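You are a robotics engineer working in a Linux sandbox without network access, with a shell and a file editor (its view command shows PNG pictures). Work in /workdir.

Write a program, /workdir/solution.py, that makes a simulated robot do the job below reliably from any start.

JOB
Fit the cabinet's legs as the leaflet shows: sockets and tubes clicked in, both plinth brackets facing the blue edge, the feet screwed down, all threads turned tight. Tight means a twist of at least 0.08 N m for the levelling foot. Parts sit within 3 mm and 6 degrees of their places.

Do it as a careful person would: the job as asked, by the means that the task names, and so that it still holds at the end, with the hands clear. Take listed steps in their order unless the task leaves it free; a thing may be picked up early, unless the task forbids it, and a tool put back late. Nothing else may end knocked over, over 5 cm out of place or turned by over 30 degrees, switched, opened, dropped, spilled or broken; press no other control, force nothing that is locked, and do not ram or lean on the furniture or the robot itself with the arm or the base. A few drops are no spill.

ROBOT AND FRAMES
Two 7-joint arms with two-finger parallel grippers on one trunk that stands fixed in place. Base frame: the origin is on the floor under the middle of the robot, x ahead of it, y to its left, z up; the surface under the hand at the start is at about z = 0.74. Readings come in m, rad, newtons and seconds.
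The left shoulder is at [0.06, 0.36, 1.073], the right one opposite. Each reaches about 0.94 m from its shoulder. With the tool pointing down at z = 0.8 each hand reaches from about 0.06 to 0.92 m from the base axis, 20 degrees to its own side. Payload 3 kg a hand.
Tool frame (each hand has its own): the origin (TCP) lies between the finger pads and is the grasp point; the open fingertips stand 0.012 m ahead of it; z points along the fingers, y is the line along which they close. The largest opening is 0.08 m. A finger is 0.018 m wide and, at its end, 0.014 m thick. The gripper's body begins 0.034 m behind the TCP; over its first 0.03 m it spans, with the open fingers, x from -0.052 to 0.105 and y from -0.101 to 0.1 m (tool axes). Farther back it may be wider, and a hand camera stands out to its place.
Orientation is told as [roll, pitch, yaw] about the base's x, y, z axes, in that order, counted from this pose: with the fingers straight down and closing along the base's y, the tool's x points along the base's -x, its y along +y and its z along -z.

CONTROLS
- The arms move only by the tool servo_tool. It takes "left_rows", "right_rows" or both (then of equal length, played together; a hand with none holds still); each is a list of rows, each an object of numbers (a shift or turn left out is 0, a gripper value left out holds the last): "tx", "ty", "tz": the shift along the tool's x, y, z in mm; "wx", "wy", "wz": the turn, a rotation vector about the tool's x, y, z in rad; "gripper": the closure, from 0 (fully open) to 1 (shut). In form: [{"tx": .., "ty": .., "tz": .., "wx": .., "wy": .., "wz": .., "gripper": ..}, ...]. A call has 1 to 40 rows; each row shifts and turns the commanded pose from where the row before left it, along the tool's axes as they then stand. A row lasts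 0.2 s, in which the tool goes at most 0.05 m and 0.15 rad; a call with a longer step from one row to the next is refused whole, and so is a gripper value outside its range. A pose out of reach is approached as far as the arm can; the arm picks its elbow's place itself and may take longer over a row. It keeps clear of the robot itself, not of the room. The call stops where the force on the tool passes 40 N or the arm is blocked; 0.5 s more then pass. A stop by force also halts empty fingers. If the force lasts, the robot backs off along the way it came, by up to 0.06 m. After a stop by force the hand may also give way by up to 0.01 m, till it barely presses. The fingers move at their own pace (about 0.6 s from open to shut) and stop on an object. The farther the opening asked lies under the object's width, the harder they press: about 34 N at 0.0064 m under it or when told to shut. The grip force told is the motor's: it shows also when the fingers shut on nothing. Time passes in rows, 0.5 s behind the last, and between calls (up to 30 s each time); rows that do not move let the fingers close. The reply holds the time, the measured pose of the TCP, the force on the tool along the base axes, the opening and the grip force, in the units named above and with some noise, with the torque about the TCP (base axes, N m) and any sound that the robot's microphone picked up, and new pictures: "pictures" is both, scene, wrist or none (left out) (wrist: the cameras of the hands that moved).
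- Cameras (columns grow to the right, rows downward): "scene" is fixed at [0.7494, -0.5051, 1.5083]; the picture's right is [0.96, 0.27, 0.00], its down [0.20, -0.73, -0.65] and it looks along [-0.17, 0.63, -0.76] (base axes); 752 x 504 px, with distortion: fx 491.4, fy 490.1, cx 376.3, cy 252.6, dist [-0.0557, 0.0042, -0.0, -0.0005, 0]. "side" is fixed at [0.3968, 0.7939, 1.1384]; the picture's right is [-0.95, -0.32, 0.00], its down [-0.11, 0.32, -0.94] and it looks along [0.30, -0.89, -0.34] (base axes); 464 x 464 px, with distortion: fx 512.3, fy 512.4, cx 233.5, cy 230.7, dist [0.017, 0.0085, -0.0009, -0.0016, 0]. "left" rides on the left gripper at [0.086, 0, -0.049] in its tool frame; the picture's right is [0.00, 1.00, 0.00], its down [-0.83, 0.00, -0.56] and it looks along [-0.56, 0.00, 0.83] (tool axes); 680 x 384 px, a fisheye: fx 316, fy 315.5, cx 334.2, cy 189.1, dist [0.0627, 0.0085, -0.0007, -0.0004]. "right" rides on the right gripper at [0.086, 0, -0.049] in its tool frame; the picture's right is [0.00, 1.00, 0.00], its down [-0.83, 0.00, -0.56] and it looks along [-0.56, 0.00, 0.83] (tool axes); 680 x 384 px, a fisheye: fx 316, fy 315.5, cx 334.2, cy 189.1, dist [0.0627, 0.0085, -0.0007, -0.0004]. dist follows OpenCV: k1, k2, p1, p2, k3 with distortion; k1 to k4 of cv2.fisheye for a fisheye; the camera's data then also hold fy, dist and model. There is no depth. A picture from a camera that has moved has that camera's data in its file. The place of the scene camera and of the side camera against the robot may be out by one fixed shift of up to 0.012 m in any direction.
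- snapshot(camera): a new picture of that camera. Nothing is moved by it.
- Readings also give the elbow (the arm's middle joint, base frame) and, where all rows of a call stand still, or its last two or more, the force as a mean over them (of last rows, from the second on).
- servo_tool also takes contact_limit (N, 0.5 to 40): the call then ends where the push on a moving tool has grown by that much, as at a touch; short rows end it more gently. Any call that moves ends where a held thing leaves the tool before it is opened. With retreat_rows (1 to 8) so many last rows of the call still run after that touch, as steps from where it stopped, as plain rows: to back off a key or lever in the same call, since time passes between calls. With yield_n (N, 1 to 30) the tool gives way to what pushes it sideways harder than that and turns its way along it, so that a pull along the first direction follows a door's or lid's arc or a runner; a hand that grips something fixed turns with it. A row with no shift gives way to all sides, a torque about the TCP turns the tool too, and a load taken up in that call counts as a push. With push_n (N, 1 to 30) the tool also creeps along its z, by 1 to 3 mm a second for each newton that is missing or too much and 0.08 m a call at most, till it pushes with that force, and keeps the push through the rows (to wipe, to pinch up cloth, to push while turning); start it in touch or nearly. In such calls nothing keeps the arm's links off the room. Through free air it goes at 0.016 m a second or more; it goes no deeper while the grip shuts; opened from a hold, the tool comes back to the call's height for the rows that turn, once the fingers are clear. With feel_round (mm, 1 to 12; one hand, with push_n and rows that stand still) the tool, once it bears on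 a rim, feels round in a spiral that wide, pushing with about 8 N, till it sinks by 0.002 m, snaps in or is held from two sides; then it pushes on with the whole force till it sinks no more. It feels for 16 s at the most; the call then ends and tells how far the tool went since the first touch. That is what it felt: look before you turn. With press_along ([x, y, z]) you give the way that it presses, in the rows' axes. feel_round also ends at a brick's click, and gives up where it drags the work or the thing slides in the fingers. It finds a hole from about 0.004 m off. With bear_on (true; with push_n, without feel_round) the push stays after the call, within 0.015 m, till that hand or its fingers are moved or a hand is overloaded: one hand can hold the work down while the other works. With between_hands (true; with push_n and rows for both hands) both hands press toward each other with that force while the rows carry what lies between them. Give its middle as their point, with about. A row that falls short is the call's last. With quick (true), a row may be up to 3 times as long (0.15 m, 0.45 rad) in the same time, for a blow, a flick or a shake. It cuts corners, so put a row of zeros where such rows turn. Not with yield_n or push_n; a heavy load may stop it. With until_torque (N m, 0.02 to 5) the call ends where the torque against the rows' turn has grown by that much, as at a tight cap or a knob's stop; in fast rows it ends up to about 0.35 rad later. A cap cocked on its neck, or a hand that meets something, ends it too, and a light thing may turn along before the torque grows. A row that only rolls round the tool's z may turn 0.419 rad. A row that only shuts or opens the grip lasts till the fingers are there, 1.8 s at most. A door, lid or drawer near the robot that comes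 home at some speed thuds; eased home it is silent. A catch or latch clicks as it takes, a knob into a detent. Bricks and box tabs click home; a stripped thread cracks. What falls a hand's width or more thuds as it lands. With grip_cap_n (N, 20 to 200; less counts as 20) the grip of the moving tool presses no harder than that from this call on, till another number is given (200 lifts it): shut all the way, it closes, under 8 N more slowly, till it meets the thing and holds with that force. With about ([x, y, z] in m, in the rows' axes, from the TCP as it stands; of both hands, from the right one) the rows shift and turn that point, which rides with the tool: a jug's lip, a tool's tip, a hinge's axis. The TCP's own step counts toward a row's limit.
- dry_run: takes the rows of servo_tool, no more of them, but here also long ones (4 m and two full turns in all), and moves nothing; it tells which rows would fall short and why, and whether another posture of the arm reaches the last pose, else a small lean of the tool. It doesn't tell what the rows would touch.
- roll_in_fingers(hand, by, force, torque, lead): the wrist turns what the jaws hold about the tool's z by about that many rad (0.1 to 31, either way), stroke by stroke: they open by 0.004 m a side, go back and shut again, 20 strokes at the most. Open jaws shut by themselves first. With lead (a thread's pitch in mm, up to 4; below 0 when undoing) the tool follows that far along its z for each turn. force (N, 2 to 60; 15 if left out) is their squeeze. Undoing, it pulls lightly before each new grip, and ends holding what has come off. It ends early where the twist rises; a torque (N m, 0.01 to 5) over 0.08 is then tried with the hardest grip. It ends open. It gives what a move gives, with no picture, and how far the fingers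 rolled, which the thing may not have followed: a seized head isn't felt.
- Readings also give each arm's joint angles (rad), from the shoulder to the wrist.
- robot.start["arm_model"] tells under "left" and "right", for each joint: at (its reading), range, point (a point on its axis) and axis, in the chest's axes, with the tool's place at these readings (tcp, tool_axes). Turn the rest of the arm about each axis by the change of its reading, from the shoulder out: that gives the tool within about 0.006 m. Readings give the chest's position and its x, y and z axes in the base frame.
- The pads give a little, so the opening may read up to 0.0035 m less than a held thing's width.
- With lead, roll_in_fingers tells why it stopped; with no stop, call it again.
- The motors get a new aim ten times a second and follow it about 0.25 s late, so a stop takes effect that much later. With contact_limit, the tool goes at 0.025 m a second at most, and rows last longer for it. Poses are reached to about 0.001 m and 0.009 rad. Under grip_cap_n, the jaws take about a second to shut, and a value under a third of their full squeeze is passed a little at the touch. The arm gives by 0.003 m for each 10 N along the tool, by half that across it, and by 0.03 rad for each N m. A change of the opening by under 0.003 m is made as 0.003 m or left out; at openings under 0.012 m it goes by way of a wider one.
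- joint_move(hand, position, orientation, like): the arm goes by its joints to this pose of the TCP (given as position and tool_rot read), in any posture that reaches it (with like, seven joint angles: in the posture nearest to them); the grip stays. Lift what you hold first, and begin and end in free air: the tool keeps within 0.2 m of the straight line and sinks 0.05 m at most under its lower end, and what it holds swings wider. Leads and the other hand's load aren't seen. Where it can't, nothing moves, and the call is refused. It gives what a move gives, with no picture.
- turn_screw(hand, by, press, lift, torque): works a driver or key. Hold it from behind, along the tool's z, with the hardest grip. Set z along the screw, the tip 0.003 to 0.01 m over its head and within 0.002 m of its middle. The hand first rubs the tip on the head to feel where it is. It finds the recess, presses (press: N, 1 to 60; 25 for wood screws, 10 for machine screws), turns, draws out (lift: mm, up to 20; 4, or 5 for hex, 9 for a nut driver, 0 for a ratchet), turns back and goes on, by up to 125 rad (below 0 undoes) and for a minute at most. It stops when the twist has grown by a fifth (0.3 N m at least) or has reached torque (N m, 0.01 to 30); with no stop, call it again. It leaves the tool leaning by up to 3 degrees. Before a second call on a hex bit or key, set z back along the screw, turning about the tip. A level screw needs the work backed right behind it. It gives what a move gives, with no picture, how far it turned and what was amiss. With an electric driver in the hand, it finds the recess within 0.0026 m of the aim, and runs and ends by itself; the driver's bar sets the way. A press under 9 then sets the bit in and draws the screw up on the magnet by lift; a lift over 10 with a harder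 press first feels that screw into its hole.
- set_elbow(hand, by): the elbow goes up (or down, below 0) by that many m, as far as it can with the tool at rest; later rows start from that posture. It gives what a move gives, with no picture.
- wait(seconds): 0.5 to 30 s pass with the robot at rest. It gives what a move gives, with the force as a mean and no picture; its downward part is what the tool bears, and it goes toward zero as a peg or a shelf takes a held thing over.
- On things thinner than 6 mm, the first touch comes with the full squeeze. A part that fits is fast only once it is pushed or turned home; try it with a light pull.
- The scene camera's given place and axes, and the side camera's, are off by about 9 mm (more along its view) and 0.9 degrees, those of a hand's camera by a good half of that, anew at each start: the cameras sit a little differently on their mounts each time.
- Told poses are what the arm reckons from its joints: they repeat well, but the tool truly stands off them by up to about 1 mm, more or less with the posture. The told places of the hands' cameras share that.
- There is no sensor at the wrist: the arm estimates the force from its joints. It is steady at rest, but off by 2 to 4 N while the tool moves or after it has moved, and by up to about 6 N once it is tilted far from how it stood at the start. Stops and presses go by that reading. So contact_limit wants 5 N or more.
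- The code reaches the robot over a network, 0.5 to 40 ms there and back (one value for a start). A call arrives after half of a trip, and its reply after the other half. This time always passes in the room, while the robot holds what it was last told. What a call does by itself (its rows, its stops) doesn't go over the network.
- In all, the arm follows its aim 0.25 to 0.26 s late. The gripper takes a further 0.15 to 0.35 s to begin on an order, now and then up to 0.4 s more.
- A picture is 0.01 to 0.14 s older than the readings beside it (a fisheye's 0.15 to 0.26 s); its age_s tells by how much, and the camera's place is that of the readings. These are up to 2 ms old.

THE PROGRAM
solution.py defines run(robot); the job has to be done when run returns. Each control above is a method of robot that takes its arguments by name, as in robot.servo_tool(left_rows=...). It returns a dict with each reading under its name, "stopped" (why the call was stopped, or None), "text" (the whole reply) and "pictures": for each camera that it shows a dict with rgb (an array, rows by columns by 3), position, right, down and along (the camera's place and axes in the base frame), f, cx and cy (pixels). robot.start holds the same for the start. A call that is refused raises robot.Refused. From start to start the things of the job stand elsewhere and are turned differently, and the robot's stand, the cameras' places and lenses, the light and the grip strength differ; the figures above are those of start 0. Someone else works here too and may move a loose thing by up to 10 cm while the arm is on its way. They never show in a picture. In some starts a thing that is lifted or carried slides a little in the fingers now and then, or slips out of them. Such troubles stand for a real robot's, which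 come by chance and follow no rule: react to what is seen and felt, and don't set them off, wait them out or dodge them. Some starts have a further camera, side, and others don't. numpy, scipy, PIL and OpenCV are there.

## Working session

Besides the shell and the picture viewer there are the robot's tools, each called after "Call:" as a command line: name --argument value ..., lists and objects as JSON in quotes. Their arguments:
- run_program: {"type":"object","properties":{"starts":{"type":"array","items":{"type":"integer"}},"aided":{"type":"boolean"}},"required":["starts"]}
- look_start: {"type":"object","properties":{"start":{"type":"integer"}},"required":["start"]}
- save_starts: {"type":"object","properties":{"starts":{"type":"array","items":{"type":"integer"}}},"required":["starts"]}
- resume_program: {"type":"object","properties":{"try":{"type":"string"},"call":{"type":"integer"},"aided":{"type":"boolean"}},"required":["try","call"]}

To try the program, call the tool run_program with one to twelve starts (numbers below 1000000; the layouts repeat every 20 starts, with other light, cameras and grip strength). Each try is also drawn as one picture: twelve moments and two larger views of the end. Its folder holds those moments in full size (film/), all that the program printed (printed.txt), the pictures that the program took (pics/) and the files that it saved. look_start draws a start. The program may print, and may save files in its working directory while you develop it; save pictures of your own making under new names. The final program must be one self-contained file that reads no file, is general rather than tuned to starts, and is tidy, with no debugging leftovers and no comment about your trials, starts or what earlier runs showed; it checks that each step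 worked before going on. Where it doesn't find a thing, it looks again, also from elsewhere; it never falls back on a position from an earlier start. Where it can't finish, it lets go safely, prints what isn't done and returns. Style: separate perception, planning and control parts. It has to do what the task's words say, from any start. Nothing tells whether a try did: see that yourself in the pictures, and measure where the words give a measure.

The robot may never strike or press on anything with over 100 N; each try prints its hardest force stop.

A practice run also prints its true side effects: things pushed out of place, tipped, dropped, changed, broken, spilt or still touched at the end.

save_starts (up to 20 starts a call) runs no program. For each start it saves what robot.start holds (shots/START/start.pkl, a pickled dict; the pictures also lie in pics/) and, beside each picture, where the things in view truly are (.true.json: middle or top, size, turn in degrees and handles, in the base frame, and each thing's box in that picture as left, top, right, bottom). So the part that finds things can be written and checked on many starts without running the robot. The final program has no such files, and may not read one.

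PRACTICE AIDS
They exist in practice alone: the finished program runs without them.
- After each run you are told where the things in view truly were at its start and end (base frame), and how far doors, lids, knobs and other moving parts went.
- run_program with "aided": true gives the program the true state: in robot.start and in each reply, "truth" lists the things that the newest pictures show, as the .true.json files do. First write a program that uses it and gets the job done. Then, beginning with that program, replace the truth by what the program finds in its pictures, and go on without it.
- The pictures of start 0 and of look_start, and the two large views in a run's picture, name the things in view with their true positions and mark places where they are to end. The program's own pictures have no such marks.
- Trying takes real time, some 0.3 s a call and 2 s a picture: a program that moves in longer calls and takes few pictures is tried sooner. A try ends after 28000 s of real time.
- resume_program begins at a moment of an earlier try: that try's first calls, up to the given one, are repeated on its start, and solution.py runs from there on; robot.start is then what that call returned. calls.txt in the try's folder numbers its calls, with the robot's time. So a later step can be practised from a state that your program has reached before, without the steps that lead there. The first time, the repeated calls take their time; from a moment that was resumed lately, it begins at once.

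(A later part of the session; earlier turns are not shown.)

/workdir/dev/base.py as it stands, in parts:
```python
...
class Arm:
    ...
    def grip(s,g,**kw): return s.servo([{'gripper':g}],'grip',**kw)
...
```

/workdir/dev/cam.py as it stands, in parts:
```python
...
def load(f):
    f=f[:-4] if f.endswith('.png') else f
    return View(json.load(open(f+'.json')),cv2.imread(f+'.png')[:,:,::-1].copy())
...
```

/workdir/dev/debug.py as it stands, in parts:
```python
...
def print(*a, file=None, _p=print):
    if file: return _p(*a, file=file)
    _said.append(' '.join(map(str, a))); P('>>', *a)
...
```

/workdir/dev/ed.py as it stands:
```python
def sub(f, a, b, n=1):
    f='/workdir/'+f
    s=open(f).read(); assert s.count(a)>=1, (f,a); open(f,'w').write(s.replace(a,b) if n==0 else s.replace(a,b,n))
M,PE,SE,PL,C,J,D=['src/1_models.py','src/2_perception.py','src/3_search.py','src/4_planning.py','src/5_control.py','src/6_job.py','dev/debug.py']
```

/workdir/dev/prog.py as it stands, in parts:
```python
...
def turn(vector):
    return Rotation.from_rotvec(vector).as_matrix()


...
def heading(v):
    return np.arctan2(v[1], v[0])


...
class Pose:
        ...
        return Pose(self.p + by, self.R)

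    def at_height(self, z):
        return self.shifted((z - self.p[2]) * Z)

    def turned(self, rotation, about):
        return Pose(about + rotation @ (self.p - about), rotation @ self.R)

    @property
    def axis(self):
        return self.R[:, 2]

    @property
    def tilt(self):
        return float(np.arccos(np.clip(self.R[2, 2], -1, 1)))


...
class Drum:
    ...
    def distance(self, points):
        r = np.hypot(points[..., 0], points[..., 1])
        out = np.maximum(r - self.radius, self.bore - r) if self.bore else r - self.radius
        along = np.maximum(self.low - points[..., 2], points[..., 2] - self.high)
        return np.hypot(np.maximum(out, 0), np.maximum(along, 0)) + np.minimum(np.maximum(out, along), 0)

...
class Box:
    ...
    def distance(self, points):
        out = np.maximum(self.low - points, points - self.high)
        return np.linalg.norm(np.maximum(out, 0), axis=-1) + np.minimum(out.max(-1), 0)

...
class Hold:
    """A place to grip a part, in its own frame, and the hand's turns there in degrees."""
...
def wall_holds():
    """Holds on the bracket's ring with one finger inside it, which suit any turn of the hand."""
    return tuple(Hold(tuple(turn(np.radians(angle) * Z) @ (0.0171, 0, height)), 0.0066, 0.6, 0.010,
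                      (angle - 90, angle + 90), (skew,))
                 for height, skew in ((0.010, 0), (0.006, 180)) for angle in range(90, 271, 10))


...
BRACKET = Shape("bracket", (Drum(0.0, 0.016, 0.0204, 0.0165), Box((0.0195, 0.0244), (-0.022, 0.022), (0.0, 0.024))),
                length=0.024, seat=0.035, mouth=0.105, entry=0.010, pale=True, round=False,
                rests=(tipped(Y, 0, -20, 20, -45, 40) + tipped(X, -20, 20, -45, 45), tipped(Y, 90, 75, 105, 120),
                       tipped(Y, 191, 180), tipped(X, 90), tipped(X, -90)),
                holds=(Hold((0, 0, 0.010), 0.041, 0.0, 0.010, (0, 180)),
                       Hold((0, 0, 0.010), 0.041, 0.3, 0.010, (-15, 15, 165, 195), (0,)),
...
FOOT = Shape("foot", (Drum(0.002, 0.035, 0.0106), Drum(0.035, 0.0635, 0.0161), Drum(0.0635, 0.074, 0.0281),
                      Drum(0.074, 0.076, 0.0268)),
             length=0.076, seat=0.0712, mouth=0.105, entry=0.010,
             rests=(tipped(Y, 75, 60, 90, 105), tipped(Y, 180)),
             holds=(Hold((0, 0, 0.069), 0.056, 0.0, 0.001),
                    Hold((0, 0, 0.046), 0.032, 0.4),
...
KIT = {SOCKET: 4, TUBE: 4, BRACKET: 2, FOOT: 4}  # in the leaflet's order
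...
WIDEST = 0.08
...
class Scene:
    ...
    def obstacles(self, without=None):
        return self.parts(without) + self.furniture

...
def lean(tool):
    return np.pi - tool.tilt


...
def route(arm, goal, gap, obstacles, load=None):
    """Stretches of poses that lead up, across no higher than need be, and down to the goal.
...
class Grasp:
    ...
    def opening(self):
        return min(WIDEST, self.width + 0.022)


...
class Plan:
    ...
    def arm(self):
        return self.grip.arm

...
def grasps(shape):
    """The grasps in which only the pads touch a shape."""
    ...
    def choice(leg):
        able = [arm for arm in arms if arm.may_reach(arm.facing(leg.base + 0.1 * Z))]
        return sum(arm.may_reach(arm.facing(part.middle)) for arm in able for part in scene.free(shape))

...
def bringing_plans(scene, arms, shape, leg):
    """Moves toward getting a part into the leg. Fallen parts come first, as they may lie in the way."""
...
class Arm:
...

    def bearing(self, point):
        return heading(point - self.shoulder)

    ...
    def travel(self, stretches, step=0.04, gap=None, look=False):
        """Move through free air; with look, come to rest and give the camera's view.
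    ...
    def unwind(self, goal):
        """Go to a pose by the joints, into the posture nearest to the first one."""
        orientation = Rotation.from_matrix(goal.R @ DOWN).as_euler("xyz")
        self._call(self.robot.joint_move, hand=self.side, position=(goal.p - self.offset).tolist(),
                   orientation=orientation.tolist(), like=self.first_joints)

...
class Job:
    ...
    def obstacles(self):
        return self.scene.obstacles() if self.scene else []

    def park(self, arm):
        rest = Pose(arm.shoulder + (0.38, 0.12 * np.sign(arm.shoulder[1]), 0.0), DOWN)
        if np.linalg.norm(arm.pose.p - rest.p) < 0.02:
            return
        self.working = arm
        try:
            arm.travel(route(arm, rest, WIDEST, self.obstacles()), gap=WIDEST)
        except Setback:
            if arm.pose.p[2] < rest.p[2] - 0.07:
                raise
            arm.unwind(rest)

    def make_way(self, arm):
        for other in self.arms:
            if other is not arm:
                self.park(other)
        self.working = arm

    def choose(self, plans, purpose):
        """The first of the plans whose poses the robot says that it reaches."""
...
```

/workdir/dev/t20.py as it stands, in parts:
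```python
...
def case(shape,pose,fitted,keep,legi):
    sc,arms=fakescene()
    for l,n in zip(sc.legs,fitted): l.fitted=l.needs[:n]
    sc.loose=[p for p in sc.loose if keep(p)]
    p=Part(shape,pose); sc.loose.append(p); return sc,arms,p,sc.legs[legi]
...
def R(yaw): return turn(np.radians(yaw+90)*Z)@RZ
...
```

```bash
cd /workdir; cat dev/debug.py dev/faults.py dev/lib.py dev/mc.py dev/story.sh dev/ed.py; ls dev runs
```

```text
# ---------------- development logging (not part of the final file) ----------------
import sys as _sys, time as _time, pickle as _pickle, traceback as _tb
np.set_printoptions(precision=1, suppress=True, linewidth=200)
def P(*a):
    with open('log.txt', 'a') as f: print(*a, file=f)
_T = {'truth': None, 'n': 0, 't': 0}
def _rv(R): return np.degrees(Rotation.from_matrix(R).as_rotvec())
def _near(part):
    T = [t for t in (_T['truth'] or []) if part.shape.name in t['name']]
    if not T: return ''
    t = min(T, key=lambda t: np.linalg.norm(np.array(t['centre']) - part.middle))
    return f"true-fit {(np.array(t['centre']) - part.middle) * 1e3} tilt {t.get('tilt')} yaw {t.get('yaw')}"
class _Robot:
    def __init__(s, r): s._r = r; s.start = r.start; s.Refused = r.Refused
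    def __getattr__(s, k):
        f = getattr(s._r, k)
        def g(**kw):
            who = _sys._getframe(1); names = []
            while who and len(names) < 7: names.append(who.f_code.co_name); who = who.f_back
            names = [n for n in names if not n.startswith(('_', '<')) and n not in ('travel', 'go', 'g', 'w')][:2]
            r = f(**kw); _T['n'] += 1
            if r.get('truth'): _T['truth'] = r['truth']
            side = kw.get('hand') or ('left' if 'left_rows' in kw else 'right')
            if k == 'dry_run':
                if 'every row' not in r['text']: P('   dry', side, r['text'][:150].replace('\n', ' '))
                return r
            if side + '_position' not in r: return r
            _T['t'] = r['t']
            P(f"{r['t']:6.1f} {side[0]} {'<'.join(names):22s} p={np.array(r[side + '_position']) * 1e3} r={np.degrees(r[side + '_tool_rot'])} F={np.array(r[side + '_wrist_force'])} g={r[side + '_finger_gap'] * 1e3:.1f} q={np.array(r[side + '_joint angles'])[[2, 4, 5, 6]]}",
              r.get('heard') or '', str(r.get('stopped') or '')[:110], 'PIC' if r.get('pictures') else '')
            return r
        return g
_refine = refine
def refine(part, views, others, spread, *a, **k):
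    pose, sup = _refine(part, views, others, spread, *a, **k)
    who = _sys._getframe(1).f_code.co_name
    if who.startswith(('sight', 'recheck')):
        P(f"     {who} {part.shape.name} d={(pose.p - part.pose.p) * 1e3} rot={_rv(pose.R @ part.pose.R.T)} sup={sup:.2f}", _near(part.at(pose)) if who != 'sight_leg' else pose.p * 1e3)
    return pose, sup
_find = find_parts
def find_parts(views, known, furniture, wanted, centre, fallen):
    t = _time.time(); r = _find(views, known, furniture, wanted, centre, fallen)
    P('  find_parts', 'fallen' * fallen, len(views), {k.name: v for k, v in wanted.items() if v}, centre[0] * 1e3, f'{_time.time() - t:.1f}s')
    for p in r: P('     found', p.shape.name, p.pose.p * 1e3, 'tilt %.0f' % np.degrees(p.pose.tilt), _near(p))
    return r
_fih = find_in_hand
def find_in_hand(held, view, others):
    t = _time.time(); pose, sup = _fih(held, view, others)
    P(f"     sight_hold {held.shape.name} d={(pose.p - held.pose.p) * 1e3} rot={_rv(pose.R @ held.pose.R.T)} sup={sup:.2f}", _near(held.at(pose)), f'{_time.time() - t:.1f}s'); return pose, sup
_cal = calibrate
def calibrate(views, panel):
    c, p = _cal(views, panel); P('  calibrate', len(views), c.p * 1e3, _rv(c.R), p.p * 1e3, _rv(p.R)); return c, p
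def _wrap(cls, name, show):
    f = getattr(cls, name)
    def w(self, *a, **k):
        try: r = f(self, *a, **k)
        except Setback as e:
            raise
        show(self, r, *a); return r
    setattr(cls, name, w)
_wrap(Job, 'sight_entered', lambda s, r, part, leg, views: P(f"     entered {part.shape.name} n={len(views)} sup={_T.get('sup', 0):.2f} over seat {(part.pose.p - s.scene.place(part.shape, leg).p) * 1e3} yaw {np.degrees(wrap(heading(part.pose.R[:, 0]) - heading(s.scene.panel.R[:, 0]))):.1f}", _near(part)))
_wrap(Job, 'fit', lambda s, r, shape, leg: P('== fit', shape.name, leg.name, shape in leg.fitted, 'owed', s.clicks_owed, 'calls', _T['n'], 't', _T['t']))
_fol = find_on_leg
def find_on_leg(*a):
    r = _fol(*a); _T['sup'] = r[1]
    if r[1] < SURE: P('     find_on_leg sup %.2f' % r[1])
    return r
_choose = Job.choose
def _ch(self, plans, purpose):
    t = _time.time(); r = _choose(self, plans, purpose); g = getattr(r, 'grip', None)
    if g: P('  plan', 'FIT' if r.enters else 'SET' if r.goal else 'work', purpose, f'{_time.time() - t:.1f}s', g.arm.side, g.part.middle * 1e3, 'tilt %.0f lean %.0f skew %.0f w %.0f' % (*np.degrees([g.guise.tilt, lean(g.tool), lean(g.hold)]), g.grasp.width * 1e3),
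            '-> %s tilt %.0f lean %.0f' % (r.goal.p * 1e3, np.degrees(r.goal.tilt), np.degrees(lean(r.goal @ g.hold))) if r.goal and not r.enters else '')
    else: P('  plan nudge', f'{_time.time() - t:.1f}s', r.arm.side, 'gap', r.gap, 'lean %.0f' % np.degrees(lean(r.tool)))
    return r
Job.choose = _ch
_run = run
_said = []
def print(*a, file=None, _p=print):
    if file: return _p(*a, file=file)
    _said.append(' '.join(map(str, a))); P('>>', *a)
def run(robot):
    try:
        _run(_Robot(robot)); _sys.stdout.write(f'{len(_said) - 1} setbacks; {_said[-1][:200]}\n')
    except Exception:
        P(_tb.format_exc()); raise


# ---------------- development fault injection (not part of the final file) ----------------
_F = {'rng': None, 'drops': {}}
DROP, SLIDE, MOST, TILT, YAW = 0.3, 0.15, 1, 0.15, 0.5
_carry, _pick, _init, _rd, _sh = Job.carry, Job.pick, Job.__init__, Job.run_down, Job.sight_hold
def _finit(self, robot):
    _F['rng'] = np.random.default_rng(int(abs(robot.start['pictures']['left']['f']) * 1e3 + np.asarray(robot.start['pictures']['left']['rgb']).sum()) + SEED); _init(self, robot)
def _fpick(self, grip):
    _pick(self, grip); rng = _F['rng']; grip.fresh = True; grip.tilted = False
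    if rng.random() < SLIDE:
        d = Pose(np.array([rng.uniform(-.002, .002), 0, rng.uniform(-.005, .005)]), turn(rng.uniform(-.15, .15) * Y))
        grip.hold = grip.hold @ d; P('## FAULT slide', d.p * 1e3, _rv(d.R))
    elif grip.part.shape is FOOT and rng.random() < TILT:
        grip.hold = grip.hold @ Pose(0 * Z, turn(0.065 * Y)); grip.tilted = True; P('## FAULT tilt')
def _fsh(self, grip, view):
    return grip.part.at(view.tool @ grip.hold.inverse()) if grip.tilted else _sh(self, grip, view)
def _frd(self, grip, axes, leg):
    rng = _F['rng']; _rd(self, grip, axes, leg)
    if rng.random() < YAW:
        a = rng.choice([-1, 1]) * rng.uniform(0.09, 0.6); arm = grip.arm
        P('## FAULT yaw %.0f' % np.degrees(a))
        arm.creep(arm.pose.turned(turn(a * Z), leg.base), 12)
        grip.hold = Pose(0 * Z, turn(a * Z)) @ grip.hold
def _fcarry(self, grip, goal):
    rng, arm, shape = _F['rng'], grip.arm, grip.part.shape
    if getattr(grip, 'fresh', False) and _F['drops'].get(shape, 0) < MOST and rng.random() < DROP * (1 + (shape is BRACKET)):
        _F['drops'][shape] = _F['drops'].get(shape, 0) + 1
        way = route(arm, goal @ grip.hold, grip.grasp.width, self.obstacles(), grip.part.at(grip.hold.inverse()))
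        rows = arm._rows(way, 0.04); k = int(len(rows) * rng.random() ** 1.5)
        rows = rows[:k + 2]; rows[k] = dict(rows[k], gripper=1 - min(WIDEST, grip.grasp.width + 0.008) / WIDEST)
        P('## FAULT drop', shape.name, k)
        arm._servo(rows + [{}] * 3); arm._servo([{'gripper': 1.0}]); arm.holding = False
        r = arm.robot.snapshot(camera='scene')
        if r.get('truth'):
            P('## truth', [(np.round(t['centre'], 3).tolist(), t.get('tilt'), t.get('yaw')) for t in r['truth'] if shape.name in t['name']])
        raise Setback('the part slipped out of the fingers')
    grip.fresh = False
    return _carry(self, grip, goal)
Job.carry, Job.pick, Job.__init__, Job.run_down, Job.sight_hold = _fcarry, _fpick, _finit, _frd, _fsh
SEED = 0
import sys,glob,json,os,time,pickle
src=''.join(open(f).read() for f in sorted(glob.glob('/workdir/src/[1-9]_*.py')))
open('/workdir/dev/prog.py','w').write(src)
sys.path.insert(0,'/workdir/dev')
from prog import *
from cam import show
np.set_printoptions(precision=2,suppress=True,linewidth=170)
CAM=Pose(np.array([.086,0,-.049]),np.array([[0,1,0],[-.8290,0,-.5592],[-.5592,0,.8290]]).T)
ID=Pose(np.zeros(3))
def loadv(f,corr=ID,gap=0.08):
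    f=f[:-4] if f.endswith('.png') else f
    d=json.load(open(f+'.json')); d['rgb']=cv2.imread(f+'.png')[:,:,::-1].copy()
    v=View(d,ID,gap,corr); return View(d,v.told@CAM.inverse(),gap,corr)
RZ=turn(np.pi*Z)
def truekit():
    P=[Part(SOCKET,Pose(np.array([x,y,.760]))) for x in(.54,.63) for y in(.263,.353)]
    P+=[Part(TUBE,Pose(np.array([.715,y,.758]))) for y in(.263,.353,-.163,-.253)]
    P+=[Part(BRACKET,Pose(np.array([.7900,y,.758]),RZ)) for y in(.308,-.208)]
    P+=[Part(FOOT,Pose(np.array([x,y,.758]))) for x in(.54,.63) for y in(-.163,-.253)]
    return P
def draw(v,parts,others=None,s=2,g=0.7,crop=None):
    im=cv2.resize((255*(v.raw/255.)**g).astype(np.uint8),None,fx=s,fy=s,interpolation=cv2.INTER_CUBIC)
    for p in parts:
        pts,px,n,sg,ol=contour(p,v,parts if others is None else others)
        if not len(px): continue
        o,st=nearest_edges(v.channel(p.shape),px,n,sg,2)
        for q,a,b in zip(px,o,st):
            c=(0,255,0) if abs(a)<1.3 and b>0.03 else (255,0,0)
            cv2.circle(im,tuple(np.round(((q+.5)*s-.5)*16).astype(int)),14,c,-1,cv2.LINE_AA,4)
    if crop is not None:
        c=(v.project(crop[0])*s).astype(int); h=crop[1]*s
        im=np.pad(im,((h,h),(h,h),(0,0)))[max(c[1],0):max(c[1],0)+2*h,max(c[0],0):max(c[0],0)+2*h]
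    return im
import re
def runcal(R):
    out={}
    for side,l in zip(('left','right'),[l for l in open(R+'/log.txt') if 'calibrate' in l]):
        fs=sorted(glob.glob(R+f'/pics/*_{side}.png')); n=int(l.split()[1])
        V=[loadv(f) for f in fs[1:1+n]]
        out[side]=calibrate(V,find_panel(loadv(fs[0])) or Pose(np.array([.665,.05,.776]),RZ))+(V,)
    return out
def piclog(R):
    """[(file, log line, following lines)]"""
    fs=sorted(glob.glob(R+'/pics/*.png'),key=lambda f:int(os.path.basename(f).split('_')[0])); fs=[f for f in fs if '/000_' not in f and 'scene' not in f]
    L=open(R+'/log.txt').read().split('\n'); idx=[i for i,l in enumerate(L) if l.rstrip().endswith('PIC')]
    assert len(fs)==len(idx),(len(fs),len(idx))
    return [(f,L[i],L[i+1:i+16]) for f,i in zip(fs,idx)]
def gapof(l): return float(re.search(r'g=(\S+)',l)[1])/1e3
class FakeRobot:
    class Refused(Exception): pass
    def __init__(s,n=0): s.start=pickle.load(open(f'/workdir/shots/{n}/start.pkl','rb'))
def fakescene():
    sc=Scene(Pose(np.array([.665,.05,.776]),RZ)); sc.loose=truekit(); sc.furnish(); r=FakeRobot()
    return sc,[Arm(r,'left'),Arm(r,'right')]
from lib import *
import prog
def rests(shape):
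    """stable orientations from the convex hull"""
    from scipy.spatial import ConvexHull
    pts=np.vstack([s.skin(0.004) for s in shape.solids]); H=ConvexHull(pts)
    com={'socket':(0,0,.022),'tube':(0,0,.05),'bracket':(.009,0,.0095),'foot':(0,0,.054)}[shape.name]
    return H,np.array(com)
_H={}
def settle(shape,R):
    if shape not in _H: _H[shape]=rests(shape)
    H,com=_H[shape]; V=H.points[H.vertices]-com
    d=-R[2]; h=lambda d:(V@d).max(); rng=np.random.default_rng(0)
    for st in [.04]*60+[.01]*20+[.003]*10:
        c=unit(d+st*unit(rng.normal(size=(24,3)))); hs=(V@c.T).max(0)
        if hs.min()<h(d)-1e-6: d=c[hs.argmin()]
    return swing(R@d,-Z)@R
def drop(sc,shape,xy,R):
    R=settle(shape,R); p=Part(shape,Pose(np.r_[xy,.85]-R@(shape.length/2*Z),R))
    for _ in range(40):
        d=min(f.distance(p.points).min() for f in sc.furniture)
        if d<.0002: break
        p.pose=p.pose.shifted(-d*Z)
    return p
def stage(shape,rng):
    sc,arms=fakescene(); order=list(KIT); k=order.index(shape)
    for s in order[:k]:
        sc.loose=[p for p in sc.loose if p.shape is not s]
        for l in sc.legs:
            if s in l.needs: l.fitted.append(s)
    legs=[l for l in sc.legs if shape in l.needs]; rng.shuffle(legs)
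    own=[p for p in sc.loose if p.shape is shape]; rng.shuffle(own)
    for l in legs[1:]: l.fitted.append(shape)
    sc.loose=[p for p in sc.loose if p.shape is not shape]
    return sc,arms,legs[0],own[0]
def trial(shape,seed,verbose=False):
    rng=np.random.default_rng(seed); sc,arms,leg,home=stage(shape,rng)
    while True:
        s=rng.random()**2; xy=(1-s)*home.pose.p[:2]+s*leg.base[:2]+rng.normal(size=2)*.035
        if not(.5<xy[0]<.82 and -.29<xy[1]<.39): continue
        p=drop(sc,shape,xy,Rotation.random(random_state=rng.integers(1e9)).as_matrix())
        if (p.pose.tilt>.1 or shape is BRACKET) and p.pose.p[2]<.85 and all(o.distance(p.points).min()>.001 for o in sc.parts()) and sc.furniture[4].distance(p.points).min()>.002: break
    sc.loose.append(p); story=[]; t=time.time()
    for k in range(6):
        story.append('%d@%d,%d'%(np.degrees(p.pose.tilt),*(p.middle[:2]*1e3)))
        pl=next(prog.fitting_plans(sc,arms,[p],leg),None)
        if pl: story.append('FIT %s lean %d skew %d'%(pl.grip.arm.side[0],np.degrees(lean(pl.grip.tool)),np.degrees(lean(pl.grip.hold)))); ok=True; break
        pl=next(prog.setting_down_plans(sc,arms,p,leg),None); ok=False
        if not pl:
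            G=grips(p,list(product(arms,grasps(shape)))); ob=sc.obstacles(p)
            story.append('NONE head %d n %d fit %d'%(np.degrees(heading(p.pose.axis)),len(G),sum(g.fits(ob,.004) for g in G)))
            break
        story.append('set %s %d>%d'%(pl.grip.arm.side[0],np.degrees(lean(pl.grip.tool)),np.degrees(lean(pl.goal@pl.grip.hold))))
        p.pose=drop(sc,shape,p.at(pl.goal).middle[:2],pl.goal.R).pose
    return ok,k,f"{shape.name} {seed} {leg.name} {' '.join(story)} {time.time()-t:.0f}s"
if __name__=='__main__':
    if len(sys.argv)>3: prog.MOST_LEAN=np.radians(float(sys.argv[3])); prog.MOST_SKEW=np.radians(float(sys.argv[4]))
    for shape in KIT:
        if shape.name[0] not in sys.argv[1]: continue
        R=[trial(shape,s) for s in range(int(sys.argv[2]))]
        for r in R:
            if not r[0] or os.environ.get('V'): print(r[2])
        print('==',shape.name,sum(r[0] for r in R),'of',len(R),'set-downs',np.bincount([r[1] for r in R if r[0]]),flush=True)
#!/bin/bash
# story.sh run starts...
r=$1; shift
for s in "$@"; do echo "--- $s"; awk '/plan FIT|FAULT drop|^>>/{on=1} on' /workdir/runs/${r}_start$s/log.txt | grep -E "^>>|^## (FAULT (drop|tilt|yaw))|plan SET|plan nudge|found|False|owed [^0]|pop|plan .*lean [1-9]|plan .* w [0-9] |entered bracket n=[23]|Trace|Error" | cut -c1-${W:-170}; done
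def sub(f, a, b, n=1):
    f='/workdir/'+f
    s=open(f).read(); assert s.count(a)>=1, (f,a); open(f,'w').write(s.replace(a,b) if n==0 else s.replace(a,b,n))
M,PE,SE,PL,C,J,D=['src/1_models.py','src/2_perception.py','src/3_search.py','src/4_planning.py','src/5_control.py','src/6_job.py','dev/debug.py']
dev:
a.png
all_scene.png
b.png
ba1.py
base.py
cam.py
debug.py
ed.py
faults.py
lib.py
mc.py
mont.py
prog.py
story.sh
summ.py
t1.py
t10.py
t11.py
t12.py
t13.py
t14.py
t15.py
t16.py
t17.py
t18.py
t19.py
t2.py
t20.py
t21.py
t22.py
t3.py
t4.py
t5.py
t6.py
t7.py
t8.py
t9.py

runs:
002_start0
003_start0
003_start1
003_start15
003_start6
004_start0
005_start0
006_start0
007_start0
008_start0
009_start1
009_start2
009_start3
009_start4
009_start5
009_start6
009_start7
009_start8
010_start0
010_start8
011_start0
012_start0
013_start0
013_start1
014_start1
014_start2
014_start3
014_start4
014_start5
014_start6
014_start7
014_start8
015_start1
015_start2
015_start3
015_start4
015_start5
015_start6
015_start7
015_start9
016_start6
017_start6
018_start6
019_start20
019_start21
019_start22
019_start23
019_start24
019_start25
019_start26
019_start27
019_start28
019_start29
019_start30
019_start31
020_start21
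021_start21
022_start21
023_start100
023_start101
023_start102
023_start103
023_start104
023_start105
```

```bash
cd /workdir; cat dev/t20.py; for s in 20 21 22 23 24 25 26 27 28 29 30 31; do echo "--- $s"; cat runs/019_start$s/printed.txt | cut -c1-160 | head -12; done; ls runs/019_start21
```

```text
from mc import *
def case(shape,pose,fitted,keep,legi):
    sc,arms=fakescene()
    for l,n in zip(sc.legs,fitted): l.fitted=l.needs[:n]
    sc.loose=[p for p in sc.loose if keep(p)]
    p=Part(shape,pose); sc.loose.append(p); return sc,arms,p,sc.legs[legi]
def diag(sc,arms,p,leg):
    t=time.time(); ob=sc.obstacles(p); G=grips(p,list(product(arms,grasps(p.shape))))
    F=[g for g in G if g.fits(ob,.004)]
    print(p.shape.name,'grips',len(G),'fit',len(F),[(g.arm.side[0],round(g.grasp.width*1e3),round(np.degrees(lean(g.tool)))) for g in cheapest(F)[:6]],'spots',len(flat_spots(sc,ob)),'places',len(resting_places(sc,p)))
    from collections import Counter
    C=Counter()
    for g in G:
        for o in ob:
            if not clears(g.arm,g.tool,g.grasp.opening,[o],.004): C[o.shape.name+str((o.pose.p[:2]*1e3).round().astype(int))]+=1
    print('  blockers',C.most_common(6))
    pl=next(prog.bringing_plans(sc,arms,p.shape,leg),None)
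    print('  plan',pl and (pl.enters,pl.grip.part is p,pl.grip.arm.side,pl.grip.grasp.width,np.degrees(lean(pl.grip.tool))),'%.0fs'%(time.time()-t))
def R(yaw): return turn(np.radians(yaw+90)*Z)@RZ
CASES=dict(
 c=lambda:case(BRACKET,Pose(np.array([.760,.245,.758]),R(-96)),(2,2,2,2),lambda p:p.shape is FOOT,0),
 c2=lambda:case(BRACKET,Pose(np.array([.769,.251,.758]),R(-76)),(2,2,2,2),lambda p:p.shape is FOOT,0),
 c3=lambda:case(BRACKET,Pose(np.array([.635,-.097,.776]),R(-91)),(2,2,2,2),lambda p:p.shape is FOOT,0),
 d=lambda:case(SOCKET,Pose(np.array([.671,.2968,.7595]),swing(Z,unit(np.array([.011,.004,.0215])))),(1,1,1,0),lambda p:p.shape is not SOCKET,3),
 t=lambda:case(TUBE,Pose(np.array([.7135,-.1515,.773]),swing(Z,unit(np.array([-.0385,.0285,.012])))),(2,1,2,2),lambda p:p.shape in(FOOT,BRACKET),1))
if __name__=='__main__':
    for k in sys.argv[1:] or CASES: print(k); diag(*CASES[k]())
--- 20
0 setbacks; All four legs are fitted.
--- 21
0 setbacks; Not done: foot on leg 3
--- 22
0 setbacks; All four legs are fitted.
--- 23
0 setbacks; All four legs are fitted.
--- 24
4 setbacks; All four legs are fitted.
--- 25
1 setbacks; Not done: bracket on leg 2, foot on leg 2
--- 26
9 setbacks; Not done: bracket on leg 1, foot on leg 1, bracket on leg 2, foot on leg 2
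--- 27
0 setbacks; All four legs are fitted.
--- 28
0 setbacks; All four legs are fitted.
--- 29
2 setbacks; Not done: foot on leg 2
--- 30
0 setbacks; All four legs are fitted.
--- 31
0 setbacks; All four legs are fitted.
calls.txt
film
film.png
log.txt
pics
printed.txt
solution.py
```

```bash
cd /workdir; for r in runs/01[4-9]_start* runs/02[0-3]_start*; do n=$(grep -cE "left the tool|left the" $r/log.txt 2>/dev/null); m=$(grep -c "is not where it was" $r/log.txt 2>/dev/null); echo "$r slips=$n moved=$m"; done | grep -v "slips=0 moved=0"; for s in 24 25 26 29; do echo "--- $s"; grep -E "^>>|found|left the" runs/019_start$s/log.txt | grep -v "tilt 0 *$" | cut -c1-220 | head -30; done
```

```text
runs/014_start3 slips=0 moved=2
runs/014_start5 slips=0 moved=2
runs/014_start6 slips=0 moved=2
runs/014_start7 slips=0 moved=2
runs/014_start8 slips=0 moved=2
runs/015_start5 slips=1 moved=0
runs/016_start6 slips= moved=
runs/017_start6 slips= moved=
runs/018_start6 slips= moved=
runs/019_start24 slips=4 moved=0
runs/019_start26 slips=0 moved=2
runs/019_start29 slips=2 moved=0
runs/020_start21 slips= moved=
runs/021_start21 slips= moved=
runs/022_start21 slips= moved=
runs/023_start101 slips=0 moved=10
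runs/023_start102 slips=1 moved=0
runs/023_start103 slips=2 moved=1
--- 24
 160.9 l move<carry             p=[572.9 155.3 870.4] r=[ 0.2 -0.1  0.3] F=[ 0.7 -0.5  0. ] g=29.8 q=[ 0.7 -0.5  0.7  0.7]  stopped in row 8 (left hand): the held thing left the tool; the commanded pose is now the measur
>> socket on leg 2: the part slipped out of the fingers
     found socket [581.6 233.6 772.4] tilt 32 
 259.2 r move<carry             p=[ 725.3 -133.7  899.6] r=[-0.1  0.1 23.4] F=[-0.4  0.1  0.4] g=0.0 q=[ 0.1 -0.1  0.9 -0. ]  stopped in row 5 (right hand): the held thing left the tool; the commanded pose is now the mea
>> tube on leg 3: the part slipped out of the fingers
 413.8 l move<carry             p=[617.3 214.6 928.2] r=[ 0.  -0.1  0.5] F=[ 1.3 -0.6 -0.1] g=0.0 q=[ 0.5 -0.2  0.8  0.4]  stopped in row 8 (left hand): the held thing left the tool; the commanded pose is now the measure
>> tube on leg 2: the part slipped out of the fingers
 507.2 l move<carry             p=[762.4 289.3 852.8] r=[-0.1  0.3 -0.1] F=[1.4 1.  1.3] g=0.0 q=[ 0.4 -0.3  0.9  0.3]  stopped in row 5 (left hand): the held thing left the tool; the commanded pose is now the measured o
>> bracket on leg 2: the part slipped out of the fingers
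>> All four legs are fitted.
--- 25
>> bracket on leg 1: the fingers met something on their way to the bracket
>> Not done: bracket on leg 2, foot on leg 2
--- 26
>> bracket on leg 1: the bracket is not where it was
>> bracket on leg 1: no room to work on the bracket
>> bracket on leg 1: no room to work on the bracket
>> bracket on leg 1: no room to work on the bracket
>> bracket on leg 1: no room to work on the bracket
>> bracket on leg 1: no room to work on the bracket
>> bracket on leg 1: no room to work on the bracket
>> bracket on leg 1: no room to work on the bracket
>> bracket on leg 1: no room to work on the bracket
>> Not done: bracket on leg 1, foot on leg 1, bracket on leg 2, foot on leg 2
--- 29
 205.0 l move<carry             p=[548.1 315.4 844.4] r=[0.2 0.1 6.4] F=[-2.1  3.1  0.7] g=4.3 q=[ 0.5 -0.3  0.5  0.4]  stopped in row 5 (left hand): the held thing left the tool; the commanded pose is now the measured o
>> socket on leg 2: the part slipped out of the fingers
 908.8 r move<carry             p=[ 629.2 -251.2  964.6] r=[ 0.1 -0.2  6.3] F=[-0.6  1.1 -1. ] g=1.3 q=[ 0.1 -0.   0.8  0.1] thud, thud, thud stopped in row 4 (right hand): the held thing left the tool; the commanded pos
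>> foot on leg 2: the part slipped out of the fingers
>> Not done: foot on leg 2
```

```bash
cd /workdir/dev; OMP_NUM_THREADS=1 timeout 500 python3 t20.py; grep -h "unwind" ../runs/023*/log.txt | cut -c1-200 | head; grep -h -B1 "unwind" ../runs/023*/log.txt | cut -c1-200 | head -6
```

```text
c
bracket grips 48 fit 0 [] spots 14 places 836
  blockers [('tube[755 150]', 40), ('wood[665  50]', 39), ('socket[755 150]', 35), ('panel[665  50]', 29), ('leaflet[917  50]', 25), ('wood[715 263]', 18)]
  plan None 1s
c2
bracket grips 39 fit 0 [] spots 14 places 836
  blockers [('wood[665  50]', 27), ('tube[755 150]', 26), ('socket[755 150]', 25), ('leaflet[917  50]', 22), ('panel[665  50]', 6), ('wood[715 263]', 3)]
  plan None 1s
c3
bracket grips 86 fit 0 [] spots 14 places 836
  blockers [('foot[ 630 -163]', 79), ('tube[575 -50]', 62), ('foot[ 540 -163]', 16), ('tube[755 -50]', 14), ('socket[575 -50]', 8), ('wood[ 630 -163]', 7)]
  plan None 2s
d
socket grips 233 fit 0 [] spots 13 places 312
  blockers [('tube[715 263]', 216), ('tube[715 353]', 198), ('wood[665  50]', 196), ('wood[715 263]', 91), ('bracket[790 308]', 89), ('wood[630 353]', 74)]
  plan None 2s
t
tube grips 469 fit 0 [] spots 12 places 252
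  blockers [('foot[ 630 -163]', 428), ('wood[665  50]', 374), ('wood[ 630 -163]', 304), ('tube[755 -50]', 277), ('panel[665  50]', 236), ('foot[ 630 -253]', 175)]
  plan None 2s
```

View /workdir/start0/pics/000_scene.png

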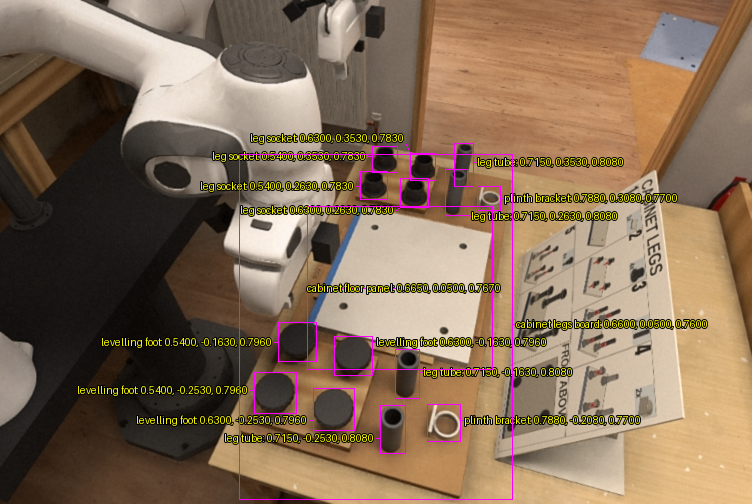

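```bash
cd /workdir; cp -r src src_023; cat > /tmp/e1.py <<'EOF'
import sys; sys.path.insert(0,'/workdir/dev')
from ed import *
# grips
sub(M,'''    return tuple(Hold(tuple(turn(np.radians(angle) * Z) @ (0.0171, 0, height)), 0.0066, 0.6, 0.010,
                      (angle - 90, angle + 90), (skew,))
                 for height, skew in ((0.010, 0), (0.006, 180)) for angle in range(90, 271, 10))
''','''    walls = [(angle, 0.0171, 0.0066) for angle in range(60, 301, 15)] + [(0, 0.0191, 0.0106)]
    return tuple(Hold(tuple(turn(np.radians(angle) * Z) @ (radius, 0, height)), width, 0.6, 0.010,
                      (angle - 90, angle + 90), (skew - 25, skew, skew + 25))
                 for height, skew in ((0.010, 0), (0.006, 180)) for angle, radius, width in walls)
''')
sub(PL,"return min(WIDEST, self.width + 0.022)","return min(WIDEST, self.width + 0.014)")
# posture
sub(C,'''    def bearing(self, point):''','''    @property
    def twisted(self):
        """Whether the upper arm has wandered far round from its first posture, which costs reach."""
        return abs(self.joints[2] - self.first_joints[2]) > 1.2

    def bearing(self, point):''')
sub(J,'''        if np.linalg.norm(arm.pose.p - rest.p) < 0.02:
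            return
        self.working = arm
        try:
            arm.travel(route(arm, rest, WIDEST, self.obstacles()), gap=WIDEST)
        except Setback:
            if arm.pose.p[2] < rest.p[2] - 0.07:
                raise
            arm.unwind(rest)

    def make_way(self, arm):
        for other in self.arms:
            if other is not arm:
                self.park(other)
''','''        if np.linalg.norm(arm.pose.p - rest.p) < 0.02:
            return
        self.working = arm
        try:
            arm.travel(route(arm, rest, WIDEST, self.obstacles()), gap=WIDEST)
            if not arm.twisted:
                return
        except Setback:
            if arm.pose.p[2] < rest.p[2] - 0.07:
                raise
        arm.unwind(rest)

    def make_way(self, arm):
        for other in self.arms:
            if other is not arm or (arm.twisted and not arm.holding):
                self.park(other)
''')
EOF
python3 /tmp/e1.py; cd dev; cat > t23.py <<'EOF'
from t20 import *
print({s.name:len(grasps(s)) for s in KIT})
rng=np.random.default_rng(0); n=ok=direct=0
while n<60:
    home=np.array([.79,rng.choice([.308,-.208])]); d=rng.uniform(-.1,.1,2)
    if np.linalg.norm(d)>.1 or np.linalg.norm(d)<.02: continue
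    xy=home+d
    sc,arms,p,leg=case(BRACKET,Pose(np.r_[xy,.758],R(-90+rng.uniform(-30,30))),(2,2,2,2),lambda p:p.shape is FOOT,int(rng.integers(2)))
    if xy[0]>.815 or not -.285<xy[1]<.385: continue
    if -.1<xy[1]<.2 and xy[0]<.8: p.pose=p.pose.at_height(.776)
    if min(o.distance(p.points).min() for o in sc.obstacles(p) if o.pose.p[0]!=.715)<-1e-4: continue
    n+=1; t=time.time(); pl=next(prog.bringing_plans(sc,arms,BRACKET,leg),None); ok+=pl is not None; direct+=bool(pl and pl.enters)
    if not(pl and pl.enters and pl.grip.grasp.width>.03): print(p.pose.p*1e3,round(np.degrees(heading(p.pose.R[:,0]))),leg.name,pl and (pl.enters,pl.grip.arm.side,round(pl.grip.grasp.width*1e3),round(np.degrees(lean(pl.grip.tool)))),'%.0fs'%(time.time()-t))
print(n,ok,direct)
EOF
OMP_NUM_THREADS=1 timeout 500 python3 t23.py;  OMP_NUM_THREADS=1 timeout 500 python3 t20.py c c2 c3
```

```text
{'socket': 43, 'tube': 57, 'bracket': 216, 'foot': 44}
[ 811.33 -162.1   758.  ] -177 leg 2 (False, 'right', 7, 0) 2s
[ 782.01 -156.45  758.  ] 180 leg 1 (False, 'right', 7, 0) 2s
[786.   254.47 758.  ] -162 leg 2 (False, 'left', 7, 0) 2s
[ 701.89 -231.85  758.  ] 176 leg 1 None 0s
[ 708.55 -192.25  758.  ] 162 leg 2 (False, 'right', 7, 0) 2s
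[712.52 289.39 758.  ] 150 leg 2 (False, 'left', 7, 0) 2s
[ 708.77 -229.72  758.  ] 154 leg 1 (False, 'right', 7, 0) 2s
[ 783.36 -143.2   758.  ] -169 leg 1 None 0s
[ 725.81 -158.36  758.  ] 155 leg 2 None 0s
[795.66 253.3  758.  ] -163 leg 1 (False, 'left', 7, 0) 2s
[705.03 318.21 758.  ] 162 leg 1 (False, 'left', 7, 0) 2s
[761.18 252.56 758.  ] 167 leg 1 None 0s
[ 781.93 -156.98  758.  ] 179 leg 1 (False, 'right', 7, 0) 2s
[ 722.79 -170.14  758.  ] 171 leg 2 None 0s
60 55 46
c
bracket grips 62 fit 0 [] spots 14 places 836
  blockers [('tube[755 150]', 45), ('wood[665  50]', 43), ('socket[755 150]', 36), ('leaflet[917  50]', 33), ('wood[715 263]', 20), ('panel[665  50]', 5)]
  plan None 1s
c2
bracket grips 50 fit 3 [('l', 7, 0), ('l', 11, 0), ('l', 7, 0)] spots 14 places 836
  blockers [('tube[755 150]', 30), ('leaflet[917  50]', 29), ('wood[665  50]', 27), ('socket[755 150]', 24), ('panel[665  50]', 4), ('wood[715 263]', 3)]
  plan (False, True, 'left', np.float64(0.0066), np.float64(8.537736462515939e-07)) 3s
c3
bracket grips 108 fit 0 [] spots 14 places 836
  blockers [('foot[ 630 -163]', 99), ('tube[575 -50]', 72), ('tube[755 -50]', 27), ('foot[ 540 -163]', 26), ('foot[ 630 -253]', 10), ('socket[575 -50]', 8)]
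  plan None 2s
```

```bash
cd /workdir/dev; cat cam.py | head -40; ls ../shots ../shots/0 ../shots/0/pics; cat > t24.py <<'EOF'
from lib import *
ims=[]
for n in range(20):
    s=pickle.load(open(f'/workdir/shots/{n}/start.pkl','rb')); c=s['pictures']['scene']
    R=np.array([c['right'],c['down'],c['along']],float); K=np.array([[c['f'],0,c['cx']],[0,c.get('fy',c['f']),c['cy']],[0,0,1]])
    xs=np.arange(.74,1.10,.0015); ys=np.arange(.45,-.35,-.0015)
    P=np.array([[[x,y,.74] for x in xs] for y in ys]).reshape(-1,3)
    px=cv2.projectPoints((P-c['position'])@R.T,np.zeros(3),np.zeros(3),K,np.array(c['dist'],float))[0].reshape(len(ys),len(xs),2).astype(np.float32)
    im=cv2.remap(np.asarray(c['rgb'])[...,:3].copy(),px,None,cv2.INTER_LINEAR)
    for x in (.835,.875): im[::4,int((x-.74)/.0015)]=(255,0,0)
    ims.append(im[:,:160])
cv2.imwrite('a.png',np.vstack([np.hstack(ims[:10]),np.hstack(ims[10:])])[:,:,::-1])
EOF
python3 t24.py
```

```text
import numpy as np, cv2, json
from scipy.spatial.transform import Rotation as Rot
class View:
    def __init__(s,d,rgb=None):
        s.rgb=d['rgb'] if rgb is None else rgb
        s.c=np.array(d['position'],float)
        M=np.array([d['right'],d['down'],d['along']],float).T
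        u,_,vt=np.linalg.svd(M); s.R=u@vt
        s.f=np.array([d['f'],d.get('fy',d['f'])]); s.pp=np.array([d['cx'],d['cy']]); s.k=np.array(d['dist']); s.fish=d['model']=='fisheye'
    def project(s,P,corr=None):
        R,c=s.R,s.c
        if corr is not None:
            c=c+R@corr[:3]; R=R@Rot.from_rotvec(corr[3:6]).as_matrix()
        Q=(P-c)@R
        if s.fish:
            r=np.hypot(Q[...,0],Q[...,1])+1e-12; th=np.arctan2(r,Q[...,2]); t2=th*th; k=s.k
            td=th*(1+t2*(k[0]+t2*(k[1]+t2*(k[2]+t2*k[3]))))
            return Q[...,:2]*(td/r)[...,None]*s.f+s.pp
        x=Q[...,0]/Q[...,2];y=Q[...,1]/Q[...,2];r2=x*x+y*y;k=s.k
        g=1+r2*(k[0]+r2*(k[1]+r2*k[4]))
        return np.stack([x*g+2*k[2]*x*y+k[3]*(r2+2*x*x),y*g+k[2]*(r2+2*y*y)+2*k[3]*x*y],-1)*s.f+s.pp
    def sample(s,P,corr=None):
        uv=s.project(P,corr).astype(np.float32)
        return cv2.remap(s.rgb,uv[...,0],uv[...,1],cv2.INTER_CUBIC)
    def ortho(s,c,half,res,corr=None):
        g=np.arange(-half,half+res/2,res)
        X,Y=np.meshgrid(c[0]+g,c[1]+g,indexing='ij')
        return s.sample(np.stack([X,Y,np.full_like(X,c[2])],-1),corr)
def load(f):
    f=f[:-4] if f.endswith('.png') else f
    return View(json.load(open(f+'.json')),cv2.imread(f+'.png')[:,:,::-1].copy())
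def show(ims,cols,out='/workdir/dev/a.png',g=0.7):
    H=max(i.shape[0] for i in ims);W=max(i.shape[1] for i in ims)
    ims=[np.pad(i,((0,H-i.shape[0]),(0,W-i.shape[1]),(0,0))) for i in ims]
    while len(ims)%cols: ims.append(np.zeros_like(ims[0]))
    im=np.vstack([np.hstack(ims[r:r+cols]) for r in range(0,len(ims),cols)])
    cv2.imwrite(out,(255*(im[:,:,::-1]/255.)**g).astype(np.uint8))
../shots:
0
1
10
11
12
13
14
15
16
17
18
19
2
3
4
5
6
7
8
9

../shots/0:
pics
start.pkl

../shots/0/pics:
000_left.json
000_left.png
000_left.true.json
000_right.json
000_right.png
000_right.true.json
000_scene.json
000_scene.png
000_scene.true.json
000_side.json
000_side.png
000_side.true.json
```

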